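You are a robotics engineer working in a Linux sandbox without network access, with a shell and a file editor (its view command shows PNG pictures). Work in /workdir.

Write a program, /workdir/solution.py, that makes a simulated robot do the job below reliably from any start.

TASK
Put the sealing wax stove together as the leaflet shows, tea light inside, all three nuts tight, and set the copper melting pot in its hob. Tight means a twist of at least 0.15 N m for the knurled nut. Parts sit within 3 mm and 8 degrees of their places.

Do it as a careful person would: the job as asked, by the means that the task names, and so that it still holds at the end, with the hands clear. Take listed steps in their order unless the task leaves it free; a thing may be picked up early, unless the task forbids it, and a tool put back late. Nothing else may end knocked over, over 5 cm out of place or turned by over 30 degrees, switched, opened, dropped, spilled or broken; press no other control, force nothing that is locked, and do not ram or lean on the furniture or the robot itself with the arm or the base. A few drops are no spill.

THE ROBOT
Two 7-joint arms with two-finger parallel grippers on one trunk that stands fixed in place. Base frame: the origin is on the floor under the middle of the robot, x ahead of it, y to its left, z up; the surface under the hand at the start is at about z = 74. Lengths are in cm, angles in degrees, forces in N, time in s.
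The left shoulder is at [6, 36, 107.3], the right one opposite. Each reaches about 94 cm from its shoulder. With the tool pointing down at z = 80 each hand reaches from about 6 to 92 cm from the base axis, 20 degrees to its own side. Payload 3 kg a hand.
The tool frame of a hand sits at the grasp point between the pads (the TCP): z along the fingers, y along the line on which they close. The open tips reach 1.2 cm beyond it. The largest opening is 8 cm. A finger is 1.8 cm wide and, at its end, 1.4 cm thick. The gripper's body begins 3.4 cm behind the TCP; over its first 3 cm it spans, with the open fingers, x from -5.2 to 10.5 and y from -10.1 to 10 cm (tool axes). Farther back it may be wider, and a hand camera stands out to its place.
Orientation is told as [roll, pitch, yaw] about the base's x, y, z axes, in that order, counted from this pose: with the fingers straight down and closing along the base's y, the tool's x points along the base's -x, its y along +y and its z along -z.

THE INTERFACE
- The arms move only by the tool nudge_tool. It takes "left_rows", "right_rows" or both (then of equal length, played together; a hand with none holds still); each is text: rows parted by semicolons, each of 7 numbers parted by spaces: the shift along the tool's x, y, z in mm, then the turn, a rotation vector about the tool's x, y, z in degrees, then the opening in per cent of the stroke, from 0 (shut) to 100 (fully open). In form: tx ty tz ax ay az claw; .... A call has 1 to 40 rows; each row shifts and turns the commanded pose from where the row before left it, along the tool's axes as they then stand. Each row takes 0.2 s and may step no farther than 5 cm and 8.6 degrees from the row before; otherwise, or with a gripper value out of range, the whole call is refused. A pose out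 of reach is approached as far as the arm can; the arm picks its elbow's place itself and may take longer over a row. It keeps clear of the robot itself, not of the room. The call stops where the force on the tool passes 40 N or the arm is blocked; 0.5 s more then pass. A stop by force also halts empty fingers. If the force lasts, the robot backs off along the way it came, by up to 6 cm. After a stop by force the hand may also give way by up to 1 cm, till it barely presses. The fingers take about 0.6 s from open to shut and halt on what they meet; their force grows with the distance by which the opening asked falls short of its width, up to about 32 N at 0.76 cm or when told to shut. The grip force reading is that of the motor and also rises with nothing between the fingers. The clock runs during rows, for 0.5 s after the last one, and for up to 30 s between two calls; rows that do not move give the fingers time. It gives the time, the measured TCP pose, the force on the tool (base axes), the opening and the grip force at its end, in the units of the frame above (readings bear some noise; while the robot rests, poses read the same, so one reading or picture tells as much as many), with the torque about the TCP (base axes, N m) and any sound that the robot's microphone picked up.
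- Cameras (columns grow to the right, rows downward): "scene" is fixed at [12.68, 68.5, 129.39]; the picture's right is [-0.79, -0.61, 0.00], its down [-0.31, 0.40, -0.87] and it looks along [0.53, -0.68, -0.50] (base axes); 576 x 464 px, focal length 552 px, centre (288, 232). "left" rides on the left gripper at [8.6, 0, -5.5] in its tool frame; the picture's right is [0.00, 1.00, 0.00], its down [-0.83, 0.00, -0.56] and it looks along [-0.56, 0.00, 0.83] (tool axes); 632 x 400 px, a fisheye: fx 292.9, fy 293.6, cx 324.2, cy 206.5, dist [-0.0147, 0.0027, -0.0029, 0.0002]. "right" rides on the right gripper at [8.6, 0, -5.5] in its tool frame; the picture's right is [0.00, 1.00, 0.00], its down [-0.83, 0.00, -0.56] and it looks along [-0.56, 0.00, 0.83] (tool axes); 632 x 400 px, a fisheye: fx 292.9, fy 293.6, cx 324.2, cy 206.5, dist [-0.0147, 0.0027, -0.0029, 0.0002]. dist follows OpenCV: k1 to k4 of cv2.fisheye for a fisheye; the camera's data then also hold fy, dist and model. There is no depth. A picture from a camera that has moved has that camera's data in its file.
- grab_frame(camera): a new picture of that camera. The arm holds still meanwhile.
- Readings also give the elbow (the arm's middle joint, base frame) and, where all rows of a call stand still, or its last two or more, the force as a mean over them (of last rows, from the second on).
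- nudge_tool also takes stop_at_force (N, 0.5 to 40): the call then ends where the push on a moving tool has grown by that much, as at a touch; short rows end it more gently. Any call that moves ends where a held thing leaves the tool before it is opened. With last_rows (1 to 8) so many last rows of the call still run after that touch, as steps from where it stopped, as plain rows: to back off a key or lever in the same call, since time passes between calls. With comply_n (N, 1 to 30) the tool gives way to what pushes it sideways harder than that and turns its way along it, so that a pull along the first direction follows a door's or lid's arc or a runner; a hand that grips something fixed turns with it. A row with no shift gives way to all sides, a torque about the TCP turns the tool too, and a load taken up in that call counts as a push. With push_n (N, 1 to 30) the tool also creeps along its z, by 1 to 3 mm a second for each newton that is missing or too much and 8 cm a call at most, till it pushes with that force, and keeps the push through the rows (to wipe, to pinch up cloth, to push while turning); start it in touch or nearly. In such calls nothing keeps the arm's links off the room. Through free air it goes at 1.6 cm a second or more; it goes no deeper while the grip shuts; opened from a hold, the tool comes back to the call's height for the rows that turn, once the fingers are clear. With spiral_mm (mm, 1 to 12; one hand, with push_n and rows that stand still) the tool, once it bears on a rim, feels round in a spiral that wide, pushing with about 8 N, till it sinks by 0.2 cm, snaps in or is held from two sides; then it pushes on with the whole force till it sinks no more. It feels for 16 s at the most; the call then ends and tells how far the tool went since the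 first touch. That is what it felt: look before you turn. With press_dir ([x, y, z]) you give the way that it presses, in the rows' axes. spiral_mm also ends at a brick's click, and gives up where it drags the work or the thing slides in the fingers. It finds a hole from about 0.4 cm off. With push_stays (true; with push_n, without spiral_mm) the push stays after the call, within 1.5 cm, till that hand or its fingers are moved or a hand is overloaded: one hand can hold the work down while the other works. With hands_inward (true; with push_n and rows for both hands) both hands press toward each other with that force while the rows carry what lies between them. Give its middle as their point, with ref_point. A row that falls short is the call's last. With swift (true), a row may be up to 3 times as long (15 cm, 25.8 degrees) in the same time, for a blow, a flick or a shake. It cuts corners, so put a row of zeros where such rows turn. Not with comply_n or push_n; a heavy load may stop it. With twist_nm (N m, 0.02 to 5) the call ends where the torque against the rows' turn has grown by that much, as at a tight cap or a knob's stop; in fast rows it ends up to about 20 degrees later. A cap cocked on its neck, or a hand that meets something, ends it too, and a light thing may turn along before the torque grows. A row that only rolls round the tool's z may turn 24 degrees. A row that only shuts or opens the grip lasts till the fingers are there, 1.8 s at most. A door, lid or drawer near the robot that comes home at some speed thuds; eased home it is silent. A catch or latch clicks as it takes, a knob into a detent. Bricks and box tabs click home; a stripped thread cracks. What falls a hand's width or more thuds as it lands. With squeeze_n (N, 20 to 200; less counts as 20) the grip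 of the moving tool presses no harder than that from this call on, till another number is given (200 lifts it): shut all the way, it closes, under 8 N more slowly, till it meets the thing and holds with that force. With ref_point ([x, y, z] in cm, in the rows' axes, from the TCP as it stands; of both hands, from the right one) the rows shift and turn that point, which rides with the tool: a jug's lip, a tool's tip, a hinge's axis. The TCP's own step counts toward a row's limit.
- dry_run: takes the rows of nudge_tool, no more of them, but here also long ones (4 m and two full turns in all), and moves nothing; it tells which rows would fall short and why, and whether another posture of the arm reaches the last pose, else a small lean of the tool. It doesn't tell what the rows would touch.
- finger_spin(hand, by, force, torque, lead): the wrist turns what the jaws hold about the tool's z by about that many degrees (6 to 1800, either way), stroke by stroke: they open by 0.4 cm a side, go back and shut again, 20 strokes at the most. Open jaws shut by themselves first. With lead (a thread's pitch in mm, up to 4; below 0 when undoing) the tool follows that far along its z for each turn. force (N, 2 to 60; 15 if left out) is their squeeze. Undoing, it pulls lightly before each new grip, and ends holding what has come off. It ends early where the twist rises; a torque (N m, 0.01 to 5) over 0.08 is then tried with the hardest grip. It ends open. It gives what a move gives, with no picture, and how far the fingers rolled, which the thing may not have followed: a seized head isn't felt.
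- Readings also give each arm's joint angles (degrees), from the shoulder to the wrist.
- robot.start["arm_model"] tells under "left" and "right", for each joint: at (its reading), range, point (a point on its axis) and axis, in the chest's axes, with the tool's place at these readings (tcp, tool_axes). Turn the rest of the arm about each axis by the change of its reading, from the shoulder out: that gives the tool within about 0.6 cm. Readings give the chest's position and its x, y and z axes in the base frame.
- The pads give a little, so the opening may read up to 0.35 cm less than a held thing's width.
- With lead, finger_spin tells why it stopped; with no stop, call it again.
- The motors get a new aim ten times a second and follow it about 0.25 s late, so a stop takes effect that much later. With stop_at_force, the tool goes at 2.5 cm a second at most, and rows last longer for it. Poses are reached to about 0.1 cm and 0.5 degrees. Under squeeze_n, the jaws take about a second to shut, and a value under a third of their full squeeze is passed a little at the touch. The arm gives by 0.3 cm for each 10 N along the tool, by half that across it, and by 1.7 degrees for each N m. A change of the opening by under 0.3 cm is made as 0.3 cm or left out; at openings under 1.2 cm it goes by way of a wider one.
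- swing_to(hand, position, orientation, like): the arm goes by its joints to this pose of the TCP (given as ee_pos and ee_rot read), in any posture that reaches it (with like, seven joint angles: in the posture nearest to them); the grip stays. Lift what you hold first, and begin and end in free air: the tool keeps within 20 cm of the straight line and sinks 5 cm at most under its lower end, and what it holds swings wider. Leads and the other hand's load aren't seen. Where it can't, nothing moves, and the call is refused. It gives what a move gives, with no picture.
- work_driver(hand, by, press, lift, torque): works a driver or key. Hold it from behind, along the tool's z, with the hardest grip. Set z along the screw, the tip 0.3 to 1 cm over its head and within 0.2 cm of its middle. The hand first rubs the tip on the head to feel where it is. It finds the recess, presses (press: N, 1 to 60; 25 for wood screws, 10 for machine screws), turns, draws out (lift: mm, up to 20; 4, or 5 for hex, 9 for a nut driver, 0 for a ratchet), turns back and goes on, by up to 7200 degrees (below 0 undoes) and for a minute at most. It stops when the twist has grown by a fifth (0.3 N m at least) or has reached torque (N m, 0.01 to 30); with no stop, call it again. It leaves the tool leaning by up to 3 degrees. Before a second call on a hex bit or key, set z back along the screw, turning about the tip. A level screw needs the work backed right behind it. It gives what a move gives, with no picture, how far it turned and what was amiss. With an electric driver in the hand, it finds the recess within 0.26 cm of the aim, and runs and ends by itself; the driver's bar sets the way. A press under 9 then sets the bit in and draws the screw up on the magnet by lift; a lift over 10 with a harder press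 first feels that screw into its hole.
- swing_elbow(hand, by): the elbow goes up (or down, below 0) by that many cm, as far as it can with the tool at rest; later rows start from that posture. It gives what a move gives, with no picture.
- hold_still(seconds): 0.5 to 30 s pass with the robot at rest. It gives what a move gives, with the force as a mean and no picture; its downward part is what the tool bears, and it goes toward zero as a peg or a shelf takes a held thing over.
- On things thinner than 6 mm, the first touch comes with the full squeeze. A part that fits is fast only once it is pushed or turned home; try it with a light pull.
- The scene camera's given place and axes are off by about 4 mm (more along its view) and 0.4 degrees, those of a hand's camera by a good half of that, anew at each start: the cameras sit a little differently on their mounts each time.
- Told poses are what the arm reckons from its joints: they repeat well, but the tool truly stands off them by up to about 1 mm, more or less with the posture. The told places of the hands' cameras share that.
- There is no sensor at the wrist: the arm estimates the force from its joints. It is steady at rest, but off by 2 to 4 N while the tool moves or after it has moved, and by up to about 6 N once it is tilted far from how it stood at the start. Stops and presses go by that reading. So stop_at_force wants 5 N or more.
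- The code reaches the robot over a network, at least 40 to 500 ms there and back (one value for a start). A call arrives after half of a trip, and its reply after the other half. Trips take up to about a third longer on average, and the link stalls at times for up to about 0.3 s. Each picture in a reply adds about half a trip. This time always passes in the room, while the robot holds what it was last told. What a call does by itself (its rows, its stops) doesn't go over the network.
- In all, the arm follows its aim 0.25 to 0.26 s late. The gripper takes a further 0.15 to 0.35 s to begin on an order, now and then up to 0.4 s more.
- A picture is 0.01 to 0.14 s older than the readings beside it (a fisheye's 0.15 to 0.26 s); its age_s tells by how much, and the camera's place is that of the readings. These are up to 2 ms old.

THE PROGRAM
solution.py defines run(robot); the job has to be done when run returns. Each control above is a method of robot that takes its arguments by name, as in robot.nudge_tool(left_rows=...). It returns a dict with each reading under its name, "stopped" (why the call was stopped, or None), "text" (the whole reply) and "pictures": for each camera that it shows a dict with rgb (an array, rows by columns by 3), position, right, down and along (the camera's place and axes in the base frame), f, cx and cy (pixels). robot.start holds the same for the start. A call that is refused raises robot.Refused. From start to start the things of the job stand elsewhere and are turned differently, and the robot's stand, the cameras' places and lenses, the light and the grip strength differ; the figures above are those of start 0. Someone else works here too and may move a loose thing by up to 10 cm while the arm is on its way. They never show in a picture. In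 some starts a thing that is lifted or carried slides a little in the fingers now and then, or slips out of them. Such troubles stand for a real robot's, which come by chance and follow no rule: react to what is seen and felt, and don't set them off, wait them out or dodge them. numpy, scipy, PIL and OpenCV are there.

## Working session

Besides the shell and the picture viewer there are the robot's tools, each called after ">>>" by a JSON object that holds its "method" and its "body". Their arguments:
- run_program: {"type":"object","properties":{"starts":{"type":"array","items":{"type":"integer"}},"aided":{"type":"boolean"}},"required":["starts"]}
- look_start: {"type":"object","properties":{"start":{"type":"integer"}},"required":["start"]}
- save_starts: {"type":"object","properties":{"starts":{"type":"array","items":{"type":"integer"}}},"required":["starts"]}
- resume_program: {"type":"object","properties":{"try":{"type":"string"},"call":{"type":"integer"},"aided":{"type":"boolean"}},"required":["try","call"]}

Start 0 reads:
time: 0.0
left_ee_pos: [56.79, 20.64, 104.54]
left_ee_rot: [0.0, 0.0, 0.1]
left_force: [0.0, 0.0, 0.0]
left_torque: [0.0, 0.0, 0.0]
left_opening: 7.99
left_grasp_force: 0.0
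left_joint angles: [10.6, -1.4, 6.2, 124.1, 0.2, 57.2, 16.8]
left_elbow: [13.1, 33.79, 139.1]
right_ee_pos: [51.27, -14.51, 104.36]
right_ee_rot: [0.0, 0.0, 0.0]
right_force: [0.0, 0.0, 0.0]
right_torque: [0.0, 0.0, 0.0]
right_opening: 7.99
right_grasp_force: 0.0
right_joint angles: [19.9, -6.1, 5.4, 130.0, 0.7, 56.1, 24.9]
right_elbow: [10.2, -33.6, 139.59]
chest position: [-0.01, 0.01, 107.31]
chest axes: [[1.0, 0.0004, 0.0], [-0.0004, 1.0, 0.0], [0.0, 0.0, 1.0]]
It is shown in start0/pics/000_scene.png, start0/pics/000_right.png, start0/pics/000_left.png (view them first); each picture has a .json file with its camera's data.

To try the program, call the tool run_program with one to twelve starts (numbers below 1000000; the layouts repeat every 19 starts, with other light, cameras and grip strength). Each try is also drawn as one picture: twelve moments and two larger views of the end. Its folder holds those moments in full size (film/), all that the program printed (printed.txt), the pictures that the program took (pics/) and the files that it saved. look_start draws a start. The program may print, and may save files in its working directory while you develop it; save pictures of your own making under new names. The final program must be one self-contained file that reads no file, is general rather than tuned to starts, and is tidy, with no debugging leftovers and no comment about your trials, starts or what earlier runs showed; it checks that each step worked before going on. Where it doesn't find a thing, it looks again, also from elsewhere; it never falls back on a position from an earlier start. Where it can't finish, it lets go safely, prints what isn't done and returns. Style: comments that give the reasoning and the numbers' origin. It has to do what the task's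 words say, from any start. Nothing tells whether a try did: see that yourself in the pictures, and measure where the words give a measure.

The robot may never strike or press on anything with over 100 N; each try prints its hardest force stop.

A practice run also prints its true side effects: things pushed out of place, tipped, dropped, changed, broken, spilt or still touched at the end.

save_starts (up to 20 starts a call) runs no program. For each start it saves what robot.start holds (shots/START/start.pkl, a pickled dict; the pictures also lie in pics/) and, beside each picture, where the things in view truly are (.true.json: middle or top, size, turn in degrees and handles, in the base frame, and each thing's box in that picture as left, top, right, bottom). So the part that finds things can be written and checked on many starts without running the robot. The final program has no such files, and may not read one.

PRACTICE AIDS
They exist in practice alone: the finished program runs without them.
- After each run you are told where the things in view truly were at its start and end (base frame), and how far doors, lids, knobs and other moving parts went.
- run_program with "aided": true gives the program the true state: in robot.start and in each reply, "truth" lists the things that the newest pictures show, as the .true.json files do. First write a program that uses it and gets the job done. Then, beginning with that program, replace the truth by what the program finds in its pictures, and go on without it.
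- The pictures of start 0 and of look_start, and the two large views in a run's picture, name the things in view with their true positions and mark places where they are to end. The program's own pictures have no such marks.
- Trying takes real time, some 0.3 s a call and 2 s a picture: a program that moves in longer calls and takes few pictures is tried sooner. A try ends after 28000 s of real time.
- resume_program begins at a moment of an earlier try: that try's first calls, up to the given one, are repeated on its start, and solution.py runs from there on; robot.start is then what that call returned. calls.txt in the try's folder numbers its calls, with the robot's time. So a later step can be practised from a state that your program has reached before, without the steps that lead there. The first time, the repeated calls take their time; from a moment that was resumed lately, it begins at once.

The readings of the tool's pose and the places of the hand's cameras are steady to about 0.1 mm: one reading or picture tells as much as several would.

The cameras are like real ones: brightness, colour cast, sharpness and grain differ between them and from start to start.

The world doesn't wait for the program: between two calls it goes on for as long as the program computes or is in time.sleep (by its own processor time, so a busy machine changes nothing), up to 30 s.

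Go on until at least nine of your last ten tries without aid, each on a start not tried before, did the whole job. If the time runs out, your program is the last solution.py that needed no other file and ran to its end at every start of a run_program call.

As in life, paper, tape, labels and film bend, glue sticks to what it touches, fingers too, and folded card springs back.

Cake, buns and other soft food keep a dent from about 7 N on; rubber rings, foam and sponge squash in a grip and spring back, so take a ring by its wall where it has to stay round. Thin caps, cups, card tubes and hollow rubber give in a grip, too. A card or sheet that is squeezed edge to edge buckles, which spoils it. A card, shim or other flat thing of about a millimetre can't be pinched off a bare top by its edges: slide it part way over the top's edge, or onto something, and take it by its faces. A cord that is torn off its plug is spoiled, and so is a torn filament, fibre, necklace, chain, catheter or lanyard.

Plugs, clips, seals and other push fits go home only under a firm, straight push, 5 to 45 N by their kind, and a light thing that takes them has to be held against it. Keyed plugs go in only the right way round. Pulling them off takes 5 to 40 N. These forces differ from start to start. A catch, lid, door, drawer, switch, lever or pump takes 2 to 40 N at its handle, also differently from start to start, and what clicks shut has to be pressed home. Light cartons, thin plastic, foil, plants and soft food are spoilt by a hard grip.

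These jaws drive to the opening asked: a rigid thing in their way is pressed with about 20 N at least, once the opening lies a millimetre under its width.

```bash
cd /workdir; ls -laR . | head -50; cat start0/pics/*.json; nproc; python3 -V; pip list 2>/dev/null | head -50
```

```text
.:
total 16
drwxr-xr-x  4 agent agent 4096 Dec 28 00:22 .
drwxr-xr-x 22 root  root  4096 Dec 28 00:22 ..
drwxr-xr-x  2 agent agent 4096 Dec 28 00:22 pics
drwxr-xr-x  3 agent agent 4096 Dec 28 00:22 start0

./pics:
total 8
drwxr-xr-x 2 agent agent 4096 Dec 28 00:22 .
drwxr-xr-x 4 agent agent 4096 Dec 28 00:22 ..

./start0:
total 12
drwxr-xr-x 3 agent agent 4096 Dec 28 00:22 .
drwxr-xr-x 4 agent agent 4096 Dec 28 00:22 ..
drwxr-xr-x 2 agent agent 4096 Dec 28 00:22 pics

./start0/pics:
total 984
drwxr-xr-x 2 agent agent   4096 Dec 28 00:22 .
drwxr-xr-x 3 agent agent   4096 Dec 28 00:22 ..
-rw-r--r-- 1 agent agent    270 Jan  1  1970 000_left.json
-rw-r--r-- 1 agent agent 287769 Jan  1  1970 000_left.png
-rw-r--r-- 1 agent agent    271 Jan  1  1970 000_right.json
-rw-r--r-- 1 agent agent 337821 Jan  1  1970 000_right.png
-rw-r--r-- 1 agent agent    196 Jan  1  1970 000_scene.json
-rw-r--r-- 1 agent agent 353991 Jan  1  1970 000_scene.png
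{"position": [48.23, 20.73, 109.94], "right": [-0.0012, 1.0, 0.0001], "down": [0.8261, 0.0009, 0.5634], "along": [0.5634, 0.0007, -0.8261], "f": 292.9, "cx": 324.2, "cy": 206.5, "fy": 293.6, "dist": [-0.0147, 0.0027, -0.0029, 0.0002], "model": "fisheye", "age_s": 0.242}{"position": [42.61, -14.48, 109.84], "right": [0.0003, 1.0, 0.0007], "down": [0.8264, -0.0007, 0.5631], "along": [0.5631, 0.0003, -0.8264], "f": 292.9, "cx": 324.2, "cy": 206.5, "fy": 293.6, "dist": [-0.0147, 0.0027, -0.0029, 0.0002], "model": "fisheye", "age_s": 0.233}{"position": [12.68, 68.5, 129.39], "right": [-0.7906, -0.6123, 0.0], "down": [-0.3069, 0.3962, -0.8653], "along": [0.5299, -0.6841, -0.5012], "f": 551.7, "cx": 288.0, "cy": 232.0, "age_s": 0.126}2
Python 3.13.15
```

View /workdir/start0/pics/000_scene.png

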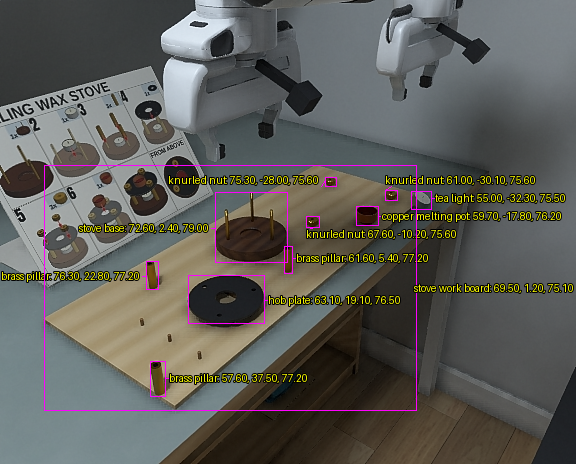

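View /workdir/start0/pics/000_right.png

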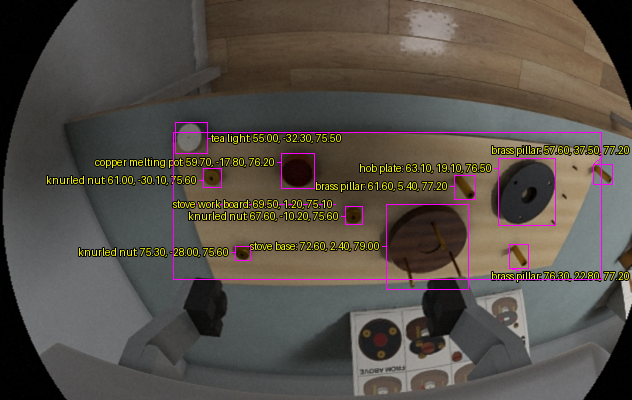

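View /workdir/start0/pics/000_left.png

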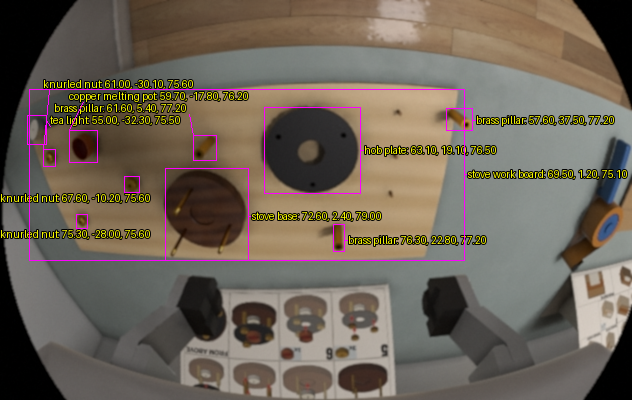

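>>> {"method": "save_starts", "body": {"starts": [0,1,2,3,4,5,6,7,8,9,10,11,12,13,14,15,16,17,18]}}

```text
shots/0: start.pkl, pics/000_scene.true.json, pics/000_right.true.json, pics/000_left.true.json
shots/1: start.pkl, pics/000_scene.true.json, pics/000_right.true.json, pics/000_left.true.json
shots/2: start.pkl, pics/000_scene.true.json, pics/000_right.true.json, pics/000_left.true.json
shots/3: start.pkl, pics/000_scene.true.json, pics/000_right.true.json, pics/000_left.true.json
shots/4: start.pkl, pics/000_scene.true.json, pics/000_right.true.json, pics/000_left.true.json
shots/5: start.pkl, pics/000_scene.true.json, pics/000_right.true.json, pics/000_left.true.json
shots/6: start.pkl, pics/000_scene.true.json, pics/000_right.true.json, pics/000_left.true.json
shots/7: start.pkl, pics/000_scene.true.json, pics/000_right.true.json, pics/000_left.true.json
shots/8: start.pkl, pics/000_scene.true.json, pics/000_right.true.json, pics/000_left.true.json
shots/9: start.pkl, pics/000_scene.true.json, pics/000_right.true.json, pics/000_left.true.json
shots/10: start.pkl, pics/000_scene.true.json, pics/000_right.true.json, pics/000_left.true.json
shots/11: start.pkl, pics/000_scene.true.json, pics/000_right.true.json, pics/000_left.true.json
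shots/12: start.pkl, pics/000_scene.true.json, pics/000_right.true.json, pics/000_left.true.json
shots/13: start.pkl, pics/000_scene.true.json, pics/000_right.true.json, pics/000_left.true.json
shots/14: start.pkl, pics/000_scene.true.json, pics/000_right.true.json, pics/000_left.true.json
shots/15: start.pkl, pics/000_scene.true.json, pics/000_right.true.json, pics/000_left.true.json
shots/16: start.pkl, pics/000_scene.true.json, pics/000_right.true.json, pics/000_left.true.json
shots/17: start.pkl, pics/000_scene.true.json, pics/000_right.true.json, pics/000_left.true.json
shots/18: start.pkl, pics/000_scene.true.json, pics/000_right.true.json, pics/000_left.true.json
```

>>> {"method": "look_start", "body": {"start": 1}}

```text
time: 0.0
left_ee_pos: [52.94, 21.02, 107.99]
left_ee_rot: [0.3, -0.3, 0.0]
left_force: [0.0, 0.0, 0.0]
left_torque: [0.0, 0.0, 0.0]
left_opening: 8.01
left_grasp_force: 0.0
left_joint angles: [10.3, -9.9, 7.2, 128.4, 1.0, 61.2, 16.9]
left_elbow: [8.41, 34.5, 139.8]
right_ee_pos: [47.34, -26.37, 100.54]
right_ee_rot: [0.0, 0.0, 0.0]
right_force: [0.0, 0.0, 0.0]
right_torque: [0.0, 0.0, 0.0]
right_opening: 8.01
right_grasp_force: 0.1
right_joint angles: [5.6, -16.3, 7.4, 146.7, 2.7, 49.5, 11.0]
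right_elbow: [4.89, -34.99, 139.91]
chest position: [-0.0, -0.0, 107.3]
chest axes: [[1.0, 0.0004, 0.0], [-0.0004, 1.0, 0.0], [0.0, 0.0, 1.0]]
pictures: runs/002_start1/pics/000_scene.png, runs/002_start1/pics/000_right.png, runs/002_start1/pics/000_left.png
```

View /workdir/runs/002_start1/pics/000_scene.png

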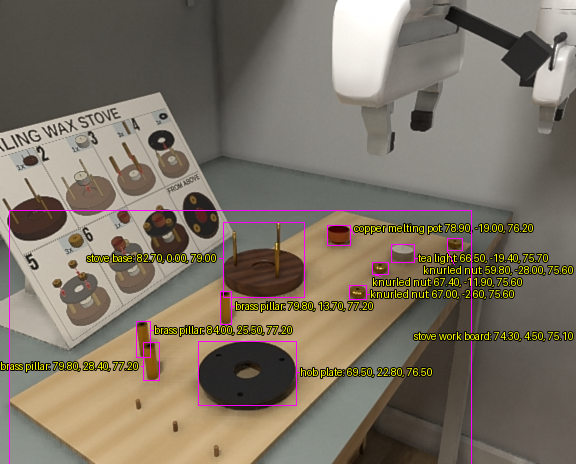

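```bash
cd /workdir; cat > tab.py <<'E'
import json,pickle,numpy as np,cv2
for s in range(19):
    T={}
    for c in ('scene','left','right'):
        for t in json.load(open(f'shots/{s}/pics/000_{c}.true.json'))['things']:
            T[(t['name'],tuple(t['centre']))]=t
    d=pickle.load(open(f'shots/{s}/start.pkl','rb'))
    print(s,d['left_ee_pos'],d['right_ee_pos'],d['pictures']['scene']['position'],d['chest position'])
    for k in sorted(T):
        t=T[k];print('   ',t['name'],t['centre'],t['size'],t['yaw'],t['tilt'],t['foot_top_z'])
E
python3 tab.py > layouts.txt; head -60 layouts.txt; grep -E "board" layouts.txt; grep -E "base" layouts.txt; grep tea layouts.txt; grep hob layouts.txt;grep pot layouts.txt
python3 - <<'E'
import pickle,numpy as np,cv2
for c in ('scene','left','right'):
    ims=[pickle.load(open(f'shots/{s}/start.pkl','rb'))['pictures'][c]['rgb'] for s in range(19)]
    ims.append(ims[0]*0)
    for k,(a,b) in enumerate(((0,9),(9,18))):
        m=np.vstack([np.hstack(ims[a+3*r:a+3*r+3]) for r in range(3)])
        cv2.imwrite(f'pics/m_{c}{k}.png',m[:,:,::-1])
E
```

```text
0 [56.79, 20.64, 104.54] [51.27, -14.51, 104.36] [ 12.68  68.5  129.39] [-0.01, 0.01, 107.31]
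    brass pillar [57.6, 37.5, 77.2] [1.4, 1.4, 4.6] -109.0 0 [74.9, 79.5]
    brass pillar [61.6, 5.4, 77.2] [1.4, 1.4, 4.6] 179.0 0 [74.9, 79.5]
    brass pillar [76.3, 22.8, 77.2] [1.4, 1.4, 4.6] -6.0 0 [74.9, 79.5]
    copper melting pot [59.7, -17.8, 76.2] [4.2, 4.2, 2.6] -150.0 0 [74.9, 77.5]
    hob plate [63.1, 19.1, 76.5] [11.7, 11.7, 0.4] -89.0 0 [76.3, 76.7]
    knurled nut [61.0, -30.1, 75.6] [2.5, 2.5, 1.4] -116.0 0 [74.9, 76.3]
    knurled nut [67.6, -10.2, 75.6] [2.5, 2.5, 1.4] -79.0 0 [74.9, 76.3]
    knurled nut [75.3, -28.0, 75.6] [2.5, 2.5, 1.4] -55.0 0 [74.9, 76.3]
    stove base [72.6, 2.4, 79.0] [13.1, 13.1, 8.3] 97.0 0 [74.9, 83.2]
    stove work board [69.5, 1.2, 75.1] [74.0, 29.0, 2.3] -89.0 0 [74.0, 76.3]
    tea light [55.0, -32.3, 75.5] [3.8, 3.8, 1.6] -132.0 26 [73.6, 77.4]
1 [52.94, 21.02, 107.99] [47.34, -26.37, 100.54] [ 35.08  67.54 119.8 ] [-0.0, -0.0, 107.3]
    brass pillar [79.8, 13.7, 77.2] [1.4, 1.4, 4.6] -103.0 0 [74.9, 79.5]
    brass pillar [79.8, 28.4, 77.2] [1.4, 1.4, 4.6] 77.0 0 [74.9, 79.5]
    brass pillar [84.0, 25.5, 77.2] [1.4, 1.4, 4.6] -50.0 0 [74.9, 79.5]
    copper melting pot [78.9, -19.0, 76.2] [4.2, 4.2, 2.6] -101.0 0 [74.9, 77.5]
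    hob plate [69.5, 22.8, 76.5] [11.7, 11.7, 0.4] -94.0 0 [76.3, 76.7]
    knurled nut [59.8, -28.0, 75.6] [2.5, 2.5, 1.4] 150.0 0 [74.9, 76.3]
    knurled nut [67.0, -2.6, 75.6] [2.5, 2.5, 1.4] 128.0 0 [74.9, 76.3]
    knurled nut [67.4, -11.9, 75.6] [2.5, 2.5, 1.4] -154.0 0 [74.9, 76.3]
    stove base [82.7, 0.0, 79.0] [13.1, 13.1, 8.3] 61.0 0 [74.9, 83.2]
    stove work board [74.3, 4.5, 75.1] [74.0, 29.0, 2.3] -94.0 0 [74.0, 76.3]
    tea light [66.5, -19.4, 75.7] [3.8, 3.8, 1.6] -94.0 0 [74.9, 76.5]
2 [50.33, 30.03, 105.99] [59.33, -23.58, 109.83] [ -3.15  97.84 142.24] [-0.01, -0.01, 107.31]
    brass pillar [57.6, 30.2, 76.3] [1.4, 1.4, 4.6] -99.0 0 [74.0, 78.6]
    brass pillar [68.1, 40.2, 77.2] [1.4, 1.4, 4.6] 103.0 0 [74.9, 79.5]
    brass pillar [81.6, 5.7, 77.2] [1.4, 1.4, 4.6] -96.0 0 [74.9, 79.5]
    copper melting pot [78.0, -16.7, 76.2] [4.2, 4.2, 2.6] 76.0 0 [74.9, 77.5]
    hob plate [68.0, 22.0, 76.5] [11.7, 11.7, 0.4] -90.0 0 [76.3, 76.7]
    knurled nut [67.4, -17.3, 75.6] [2.5, 2.5, 1.4] -147.0 0 [74.9, 76.3]
    knurled nut [81.0, -22.7, 75.6] [2.5, 2.5, 1.4] -136.0 0 [74.9, 76.3]
    knurled nut [82.6, -10.3, 75.6] [2.5, 2.5, 1.4] -81.0 0 [74.9, 76.3]
    stove base [65.5, 5.6, 79.0] [13.1, 13.1, 8.3] 50.0 0 [74.9, 83.2]
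    tea light [71.7, -30.3, 75.7] [3.8, 3.8, 1.6] 9.0 0 [74.9, 76.5]
3 [40.54, 6.48, 107.93] [61.37, -33.16, 108.46] [ 24.39  57.45 125.37] [-0.01, -0.0, 107.31]
    brass pillar [53.6, 13.1, 76.3] [1.4, 1.4, 4.6] 172.0 0 [74.0, 78.6]
    brass pillar [59.3, 15.2, 77.2] [1.4, 1.4, 4.6] -16.0 0 [74.9, 79.5]
    brass pillar [72.1, 11.3, 77.2] [1.4, 1.4, 4.6] -115.0 0 [74.9, 79.5]
    copper melting pot [73.2, -47.0, 76.2] [4.2, 4.2, 2.6] 96.0 0 [74.9, 77.5]
    hob plate [63.3, 5.4, 76.5] [11.7, 11.7, 0.4] -90.0 0 [76.3, 76.7]
    knurled nut [63.5, -30.8, 75.6] [2.5, 2.5, 1.4] 17.0 0 [74.9, 76.3]
    knurled nut [64.9, -24.4, 75.6] [2.5, 2.5, 1.4] -136.0 0 [74.9, 76.3]
    knurled nut [76.8, -29.6, 75.6] [2.5, 2.5, 1.4] -164.0 0 [74.9, 76.3]
    stove base [64.9, -9.7, 79.0] [13.1, 13.1, 8.3] 78.0 0 [74.9, 83.2]
    stove work board [69.4, -12.6, 75.1] [74.0, 29.0, 2.3] -90.0 0 [74.0, 76.3]
    tea light [63.2, -44.0, 75.7] [3.8, 3.8, 1.6] -90.0 0 [74.9, 76.5]
4 [56.16, 22.06, 107.69] [47.76, -27.75, 104.85] [ 21.66  75.3  111.31] [0.0, -0.02, 107.29]
    brass pillar [60.4, 26.5, 77.2] [1.4, 1.4, 4.6] 101.0 0 [74.9, 79.5]
    brass pillar [66.4, 28.7, 77.2] [1.4, 1.4, 4.6] -155.0 0 [74.9, 79.5]
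    brass pillar [78.8, 11.0, 77.2] [1.4, 1.4, 4.6] -93.0 0 [74.9, 79.5]
    copper melting pot [62.6, -41.0, 76.2] [4.2, 4.2, 2.6] -63.0 0 [74.9, 77.5]
    hob plate [63.0, 12.0, 76.5] [11.7, 11.7, 0.4] -90.0 0 [76.3, 76.7]
    knurled nut [53.8, -36.3, 75.1] [2.5, 2.5, 1.4] 14.0 49 [73.6, 76.7]
    knurled nut [62.1, -26.7, 75.6] [2.5, 2.5, 1.4] -3.0 0 [74.9, 76.3]
    knurled nut [79.5, -19.4, 75.6] [2.5, 2.5, 1.4] -92.0 0 [74.9, 76.3]
    stove base [67.8, -5.6, 79.0] [13.1, 13.1, 8.3] 38.0 0 [74.9, 83.2]
    stove work board [69.0, -6.0, 75.1] [74.0, 29.0, 2.3] -90.0 0 [74.0, 76.3]
    tea light [75.2, -37.5, 75.7] [3.8, 3.8, 1.6] -121.0 0 [74.9, 76.5]
5 [48.85, 22.68, 106.65] [51.65, -26.25, 109.59] [  3.08  99.59 119.6 ] [-0.01, -0.02, 107.3]
    stove work board [69.5, 1.2, 75.1] [74.0, 29.0, 2.3] -89.0 0 [74.0, 76.3]
    stove work board [74.3, 4.5, 75.1] [74.0, 29.0, 2.3] -94.0 0 [74.0, 76.3]
    stove work board [69.4, -12.6, 75.1] [74.0, 29.0, 2.3] -90.0 0 [74.0, 76.3]
    stove work board [69.0, -6.0, 75.1] [74.0, 29.0, 2.3] -90.0 0 [74.0, 76.3]
    stove work board [69.0, -1.0, 75.1] [74.0, 29.0, 2.3] -90.0 0 [74.0, 76.3]
    stove work board [70.3, 8.1, 75.1] [74.0, 29.0, 2.3] -92.0 0 [74.0, 76.3]
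    stove work board [74.0, 4.0, 75.1] [74.0, 29.0, 2.3] -90.0 0 [74.0, 76.3]
    stove work board [69.0, -1.0, 75.1] [74.0, 29.0, 2.3] -90.0 0 [74.0, 76.3]
    stove work board [75.0, 7.2, 75.1] [74.0, 29.0, 2.3] -92.0 0 [74.0, 76.3]
    stove work board [68.3, -14.0, 75.1] [74.0, 29.0, 2.3] -88.0 0 [74.0, 76.3]
    folding board [75.0, 5.0, 67.8] [50.0, 42.0, 0.9] -90.0 0 [67.4, 68.3]
    stove work board [69.6, -5.5, 75.1] [74.0, 29.0, 2.3] -90.0 0 [74.0, 76.3]
    folding board [80.0, 15.0, 67.8] [50.0, 42.0, 0.9] -90.0 0 [67.4, 68.3]
    stove work board [74.8, 2.5, 75.1] [74.0, 29.0, 2.3] -90.0 0 [74.0, 76.3]
    stove work board [69.1, 2.1, 75.1] [74.0, 29.0, 2.3] -89.0 0 [74.0, 76.3]
    stove work board [68.9, -8.6, 75.1] [74.0, 29.0, 2.3] -89.0 0 [74.0, 76.3]
    stove work board [68.9, 0.8, 75.1] [74.0, 29.0, 2.3] -89.0 0 [74.0, 76.3]
    stove work board [69.0, -1.0, 75.1] [74.0, 29.0, 2.3] -90.0 0 [74.0, 76.3]
    stove work board [69.0, -6.0, 75.1] [74.0, 29.0, 2.3] -90.0 0 [74.0, 76.3]
    stove work board [69.2, -8.0, 75.1] [74.0, 29.0, 2.3] -90.0 0 [74.0, 76.3]
    stove base [72.6, 2.4, 79.0] [13.1, 13.1, 8.3] 97.0 0 [74.9, 83.2]
    stove base [82.7, 0.0, 79.0] [13.1, 13.1, 8.3] 61.0 0 [74.9, 83.2]
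    stove base [65.5, 5.6, 79.0] [13.1, 13.1, 8.3] 50.0 0 [74.9, 83.2]
    stove base [64.9, -9.7, 79.0] [13.1, 13.1, 8.3] 78.0 0 [74.9, 83.2]
    stove base [67.8, -5.6, 79.0] [13.1, 13.1, 8.3] 38.0 0 [74.9, 83.2]
    stove base [78.1, 0.6, 79.0] [13.1, 13.1, 8.3] -109.0 0 [74.9, 83.2]
    stove base [63.5, 8.4, 79.0] [13.1, 13.1, 8.3] -92.0 0 [74.9, 83.2]
    stove base [67.2, 4.0, 79.0] [13.1, 13.1, 8.3] -90.0 0 [74.9, 83.2]
    stove base [76.2, -6.7, 79.0] [13.1, 13.1, 8.3] 19.0 0 [74.9, 83.2]
    stove base [79.3, 2.7, 79.0] [13.1, 13.1, 8.3] 99.0 0 [74.9, 83.2]
    stove base [56.4, -13.2, 79.0] [13.1, 13.1, 8.3] -120.0 2 [74.6, 83.4]
    stove base [73.4, -3.3, 79.0] [13.1, 13.1, 8.3] -85.0 0 [74.9, 83.2]
    stove base [78.4, -0.4, 79.0] [13.1, 13.1, 8.3] 5.0 0 [74.9, 83.2]
    stove base [60.1, -0.8, 79.0] [13.1, 13.1, 8.3] -30.0 0 [74.9, 83.2]
    stove base [71.7, -11.8, 79.0] [13.1, 13.1, 8.3] 84.0 0 [74.9, 83.2]
    stove base [72.8, 3.9, 79.0] [13.1, 13.1, 8.3] 13.0 0 [74.9, 83.2]
    stove base [58.3, -0.4, 79.0] [13.1, 13.1, 8.3] -151.0 2 [74.5, 83.4]
    stove base [79.1, 9.6, 79.0] [13.1, 13.1, 8.3] 176.0 0 [74.9, 83.2]
    stove base [76.0, -9.6, 79.0] [13.1, 13.1, 8.3] -164.0 0 [74.9, 83.2]
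    tea light [55.0, -32.3, 75.5] [3.8, 3.8, 1.6] -132.0 26 [73.6, 77.4]
    tea light [66.5, -19.4, 75.7] [3.8, 3.8, 1.6] -94.0 0 [74.9, 76.5]
    tea light [71.7, -30.3, 75.7] [3.8, 3.8, 1.6] 9.0 0 [74.9, 76.5]
    tea light [63.2, -44.0, 75.7] [3.8, 3.8, 1.6] -90.0 0 [74.9, 76.5]
    tea light [75.2, -37.5, 75.7] [3.8, 3.8, 1.6] -121.0 0 [74.9, 76.5]
    tea light [70.5, -20.9, 75.7] [3.8, 3.8, 1.6] 127.0 0 [74.9, 76.5]
    tea light [68.0, -23.9, 75.7] [3.8, 3.8, 1.6] -24.0 0 [74.9, 76.5]
    tea light [59.8, -12.7, 75.7] [3.8, 3.8, 1.6] 153.0 0 [74.9, 76.5]
    tea light [75.7, -30.8, 75.7] [3.8, 3.8, 1.6] -28.0 0 [74.9, 76.5]
    tea light [60.2, -19.5, 75.7] [3.8, 3.8, 1.6] 159.0 0 [74.9, 76.5]
    tea light [65.4, -42.0, 75.7] [3.8, 3.8, 1.6] 45.0 0 [74.9, 76.5]
    tea light [76.6, -22.3, 75.7] [3.8, 3.8, 1.6] -101.0 0 [74.9, 76.5]
    tea light [67.5, -30.0, 75.7] [3.8, 3.8, 1.6] 149.0 0 [74.9, 76.5]
    tea light [59.0, -29.5, 75.7] [3.8, 3.8, 1.6] -137.0 0 [74.9, 76.5]
    tea light [55.2, -30.8, 75.7] [3.8, 3.8, 1.6] 90.0 0 [74.9, 76.5]
    tea light [54.4, -20.1, 75.5] [3.8, 3.8, 1.6] -90.0 28 [73.9, 77.2]
    tea light [69.3, -28.5, 75.7] [3.8, 3.8, 1.6] 178.0 0 [74.9, 76.5]
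    tea light [57.4, -34.8, 75.7] [3.8, 3.8, 1.6] -136.0 0 [74.9, 76.5]
    tea light [75.4, -36.0, 75.7] [3.8, 3.8, 1.6] 102.0 0 [74.9, 76.5]
    hob plate [63.1, 19.1, 76.5] [11.7, 11.7, 0.4] -89.0 0 [76.3, 76.7]
    hob plate [69.5, 22.8, 76.5] [11.7, 11.7, 0.4] -94.0 0 [76.3, 76.7]
    hob plate [68.0, 22.0, 76.5] [11.7, 11.7, 0.4] -90.0 0 [76.3, 76.7]
    hob plate [63.3, 5.4, 76.5] [11.7, 11.7, 0.4] -90.0 0 [76.3, 76.7]
    hob plate [63.0, 12.0, 76.5] [11.7, 11.7, 0.4] -90.0 0 [76.3, 76.7]
    hob plate [63.0, 17.0, 76.5] [11.7, 11.7, 0.4] -90.0 0 [76.3, 76.7]
    hob plate [65.0, 26.3, 76.5] [11.7, 11.7, 0.4] -92.0 0 [76.3, 76.7]
    hob plate [68.0, 22.0, 76.5] [11.7, 11.7, 0.4] -90.0 0 [76.3, 76.7]
    hob plate [63.0, 17.0, 76.5] [11.7, 11.7, 0.4] -90.0 0 [76.3, 76.7]
    hob plate [69.6, 25.4, 76.5] [11.7, 11.7, 0.4] -92.0 0 [76.3, 76.7]
    hob plate [61.6, 3.7, 76.5] [11.7, 11.7, 0.4] -88.0 0 [76.3, 76.7]
    hob plate [63.7, 12.5, 76.5] [11.7, 11.7, 0.4] -90.0 0 [76.3, 76.7]
    hob plate [68.8, 20.5, 76.5] [11.7, 11.7, 0.4] -90.0 0 [76.3, 76.7]
    hob plate [62.8, 20.0, 76.5] [11.7, 11.7, 0.4] -89.0 0 [76.3, 76.7]
    hob plate [62.5, 9.3, 76.5] [11.7, 11.7, 0.4] -89.0 0 [76.3, 76.7]
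    hob plate [62.5, 18.6, 76.5] [11.7, 11.7, 0.4] -89.0 0 [76.3, 76.7]
    hob plate [63.0, 17.0, 76.5] [11.7, 11.7, 0.4] -90.0 0 [76.3, 76.7]
    hob plate [63.0, 12.0, 76.5] [11.7, 11.7, 0.4] -90.0 0 [76.3, 76.7]
    hob plate [63.1, 10.0, 76.5] [11.7, 11.7, 0.4] -90.0 0 [76.3, 76.7]
    copper melting pot [59.7, -17.8, 76.2] [4.2, 4.2, 2.6] -150.0 0 [74.9, 77.5]
    copper melting pot [78.9, -19.0, 76.2] [4.2, 4.2, 2.6] -101.0 0 [74.9, 77.5]
    copper melting pot [78.0, -16.7, 76.2] [4.2, 4.2, 2.6] 76.0 0 [74.9, 77.5]
    copper melting pot [73.2, -47.0, 76.2] [4.2, 4.2, 2.6] 96.0 0 [74.9, 77.5]
    copper melting pot [62.6, -41.0, 76.2] [4.2, 4.2, 2.6] -63.0 0 [74.9, 77.5]
    copper melting pot [72.9, -32.2, 76.2] [4.2, 4.2, 2.6] -71.0 0 [74.9, 77.5]
    copper melting pot [75.2, -16.5, 76.2] [4.2, 4.2, 2.6] -13.0 0 [74.9, 77.5]
    copper melting pot [80.3, -25.2, 76.2] [4.2, 4.2, 2.6] 61.0 0 [74.9, 77.5]
    copper melting pot [56.0, -24.1, 76.2] [4.2, 4.2, 2.6] 83.0 0 [74.9, 77.5]
    copper melting pot [73.1, -28.7, 76.2] [4.2, 4.2, 2.6] -121.0 0 [74.9, 77.5]
    copper melting pot [59.1, -47.9, 76.2] [4.2, 4.2, 2.6] 169.0 0 [74.9, 77.5]
    copper melting pot [62.0, -28.6, 76.2] [4.2, 4.2, 2.6] 103.0 0 [74.9, 77.5]
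    copper melting pot [77.9, -32.3, 76.2] [4.2, 4.2, 2.6] -2.0 0 [74.9, 77.5]
    copper melting pot [74.6, -30.1, 76.2] [4.2, 4.2, 2.6] -49.0 0 [74.9, 77.5]
    copper melting pot [72.2, -38.7, 76.2] [4.2, 4.2, 2.6] 160.0 0 [74.9, 77.5]
    copper melting pot [61.4, -25.6, 76.2] [4.2, 4.2, 2.6] -162.0 0 [74.9, 77.5]
    copper melting pot [77.7, -26.4, 76.2] [4.2, 4.2, 2.6] 121.0 0 [74.9, 77.5]
    copper melting pot [74.5, -35.7, 76.2] [4.2, 4.2, 2.6] -78.0 0 [74.9, 77.5]
    copper melting pot [62.2, -24.4, 76.2] [4.2, 4.2, 2.6] 58.0 0 [74.9, 77.5]
```

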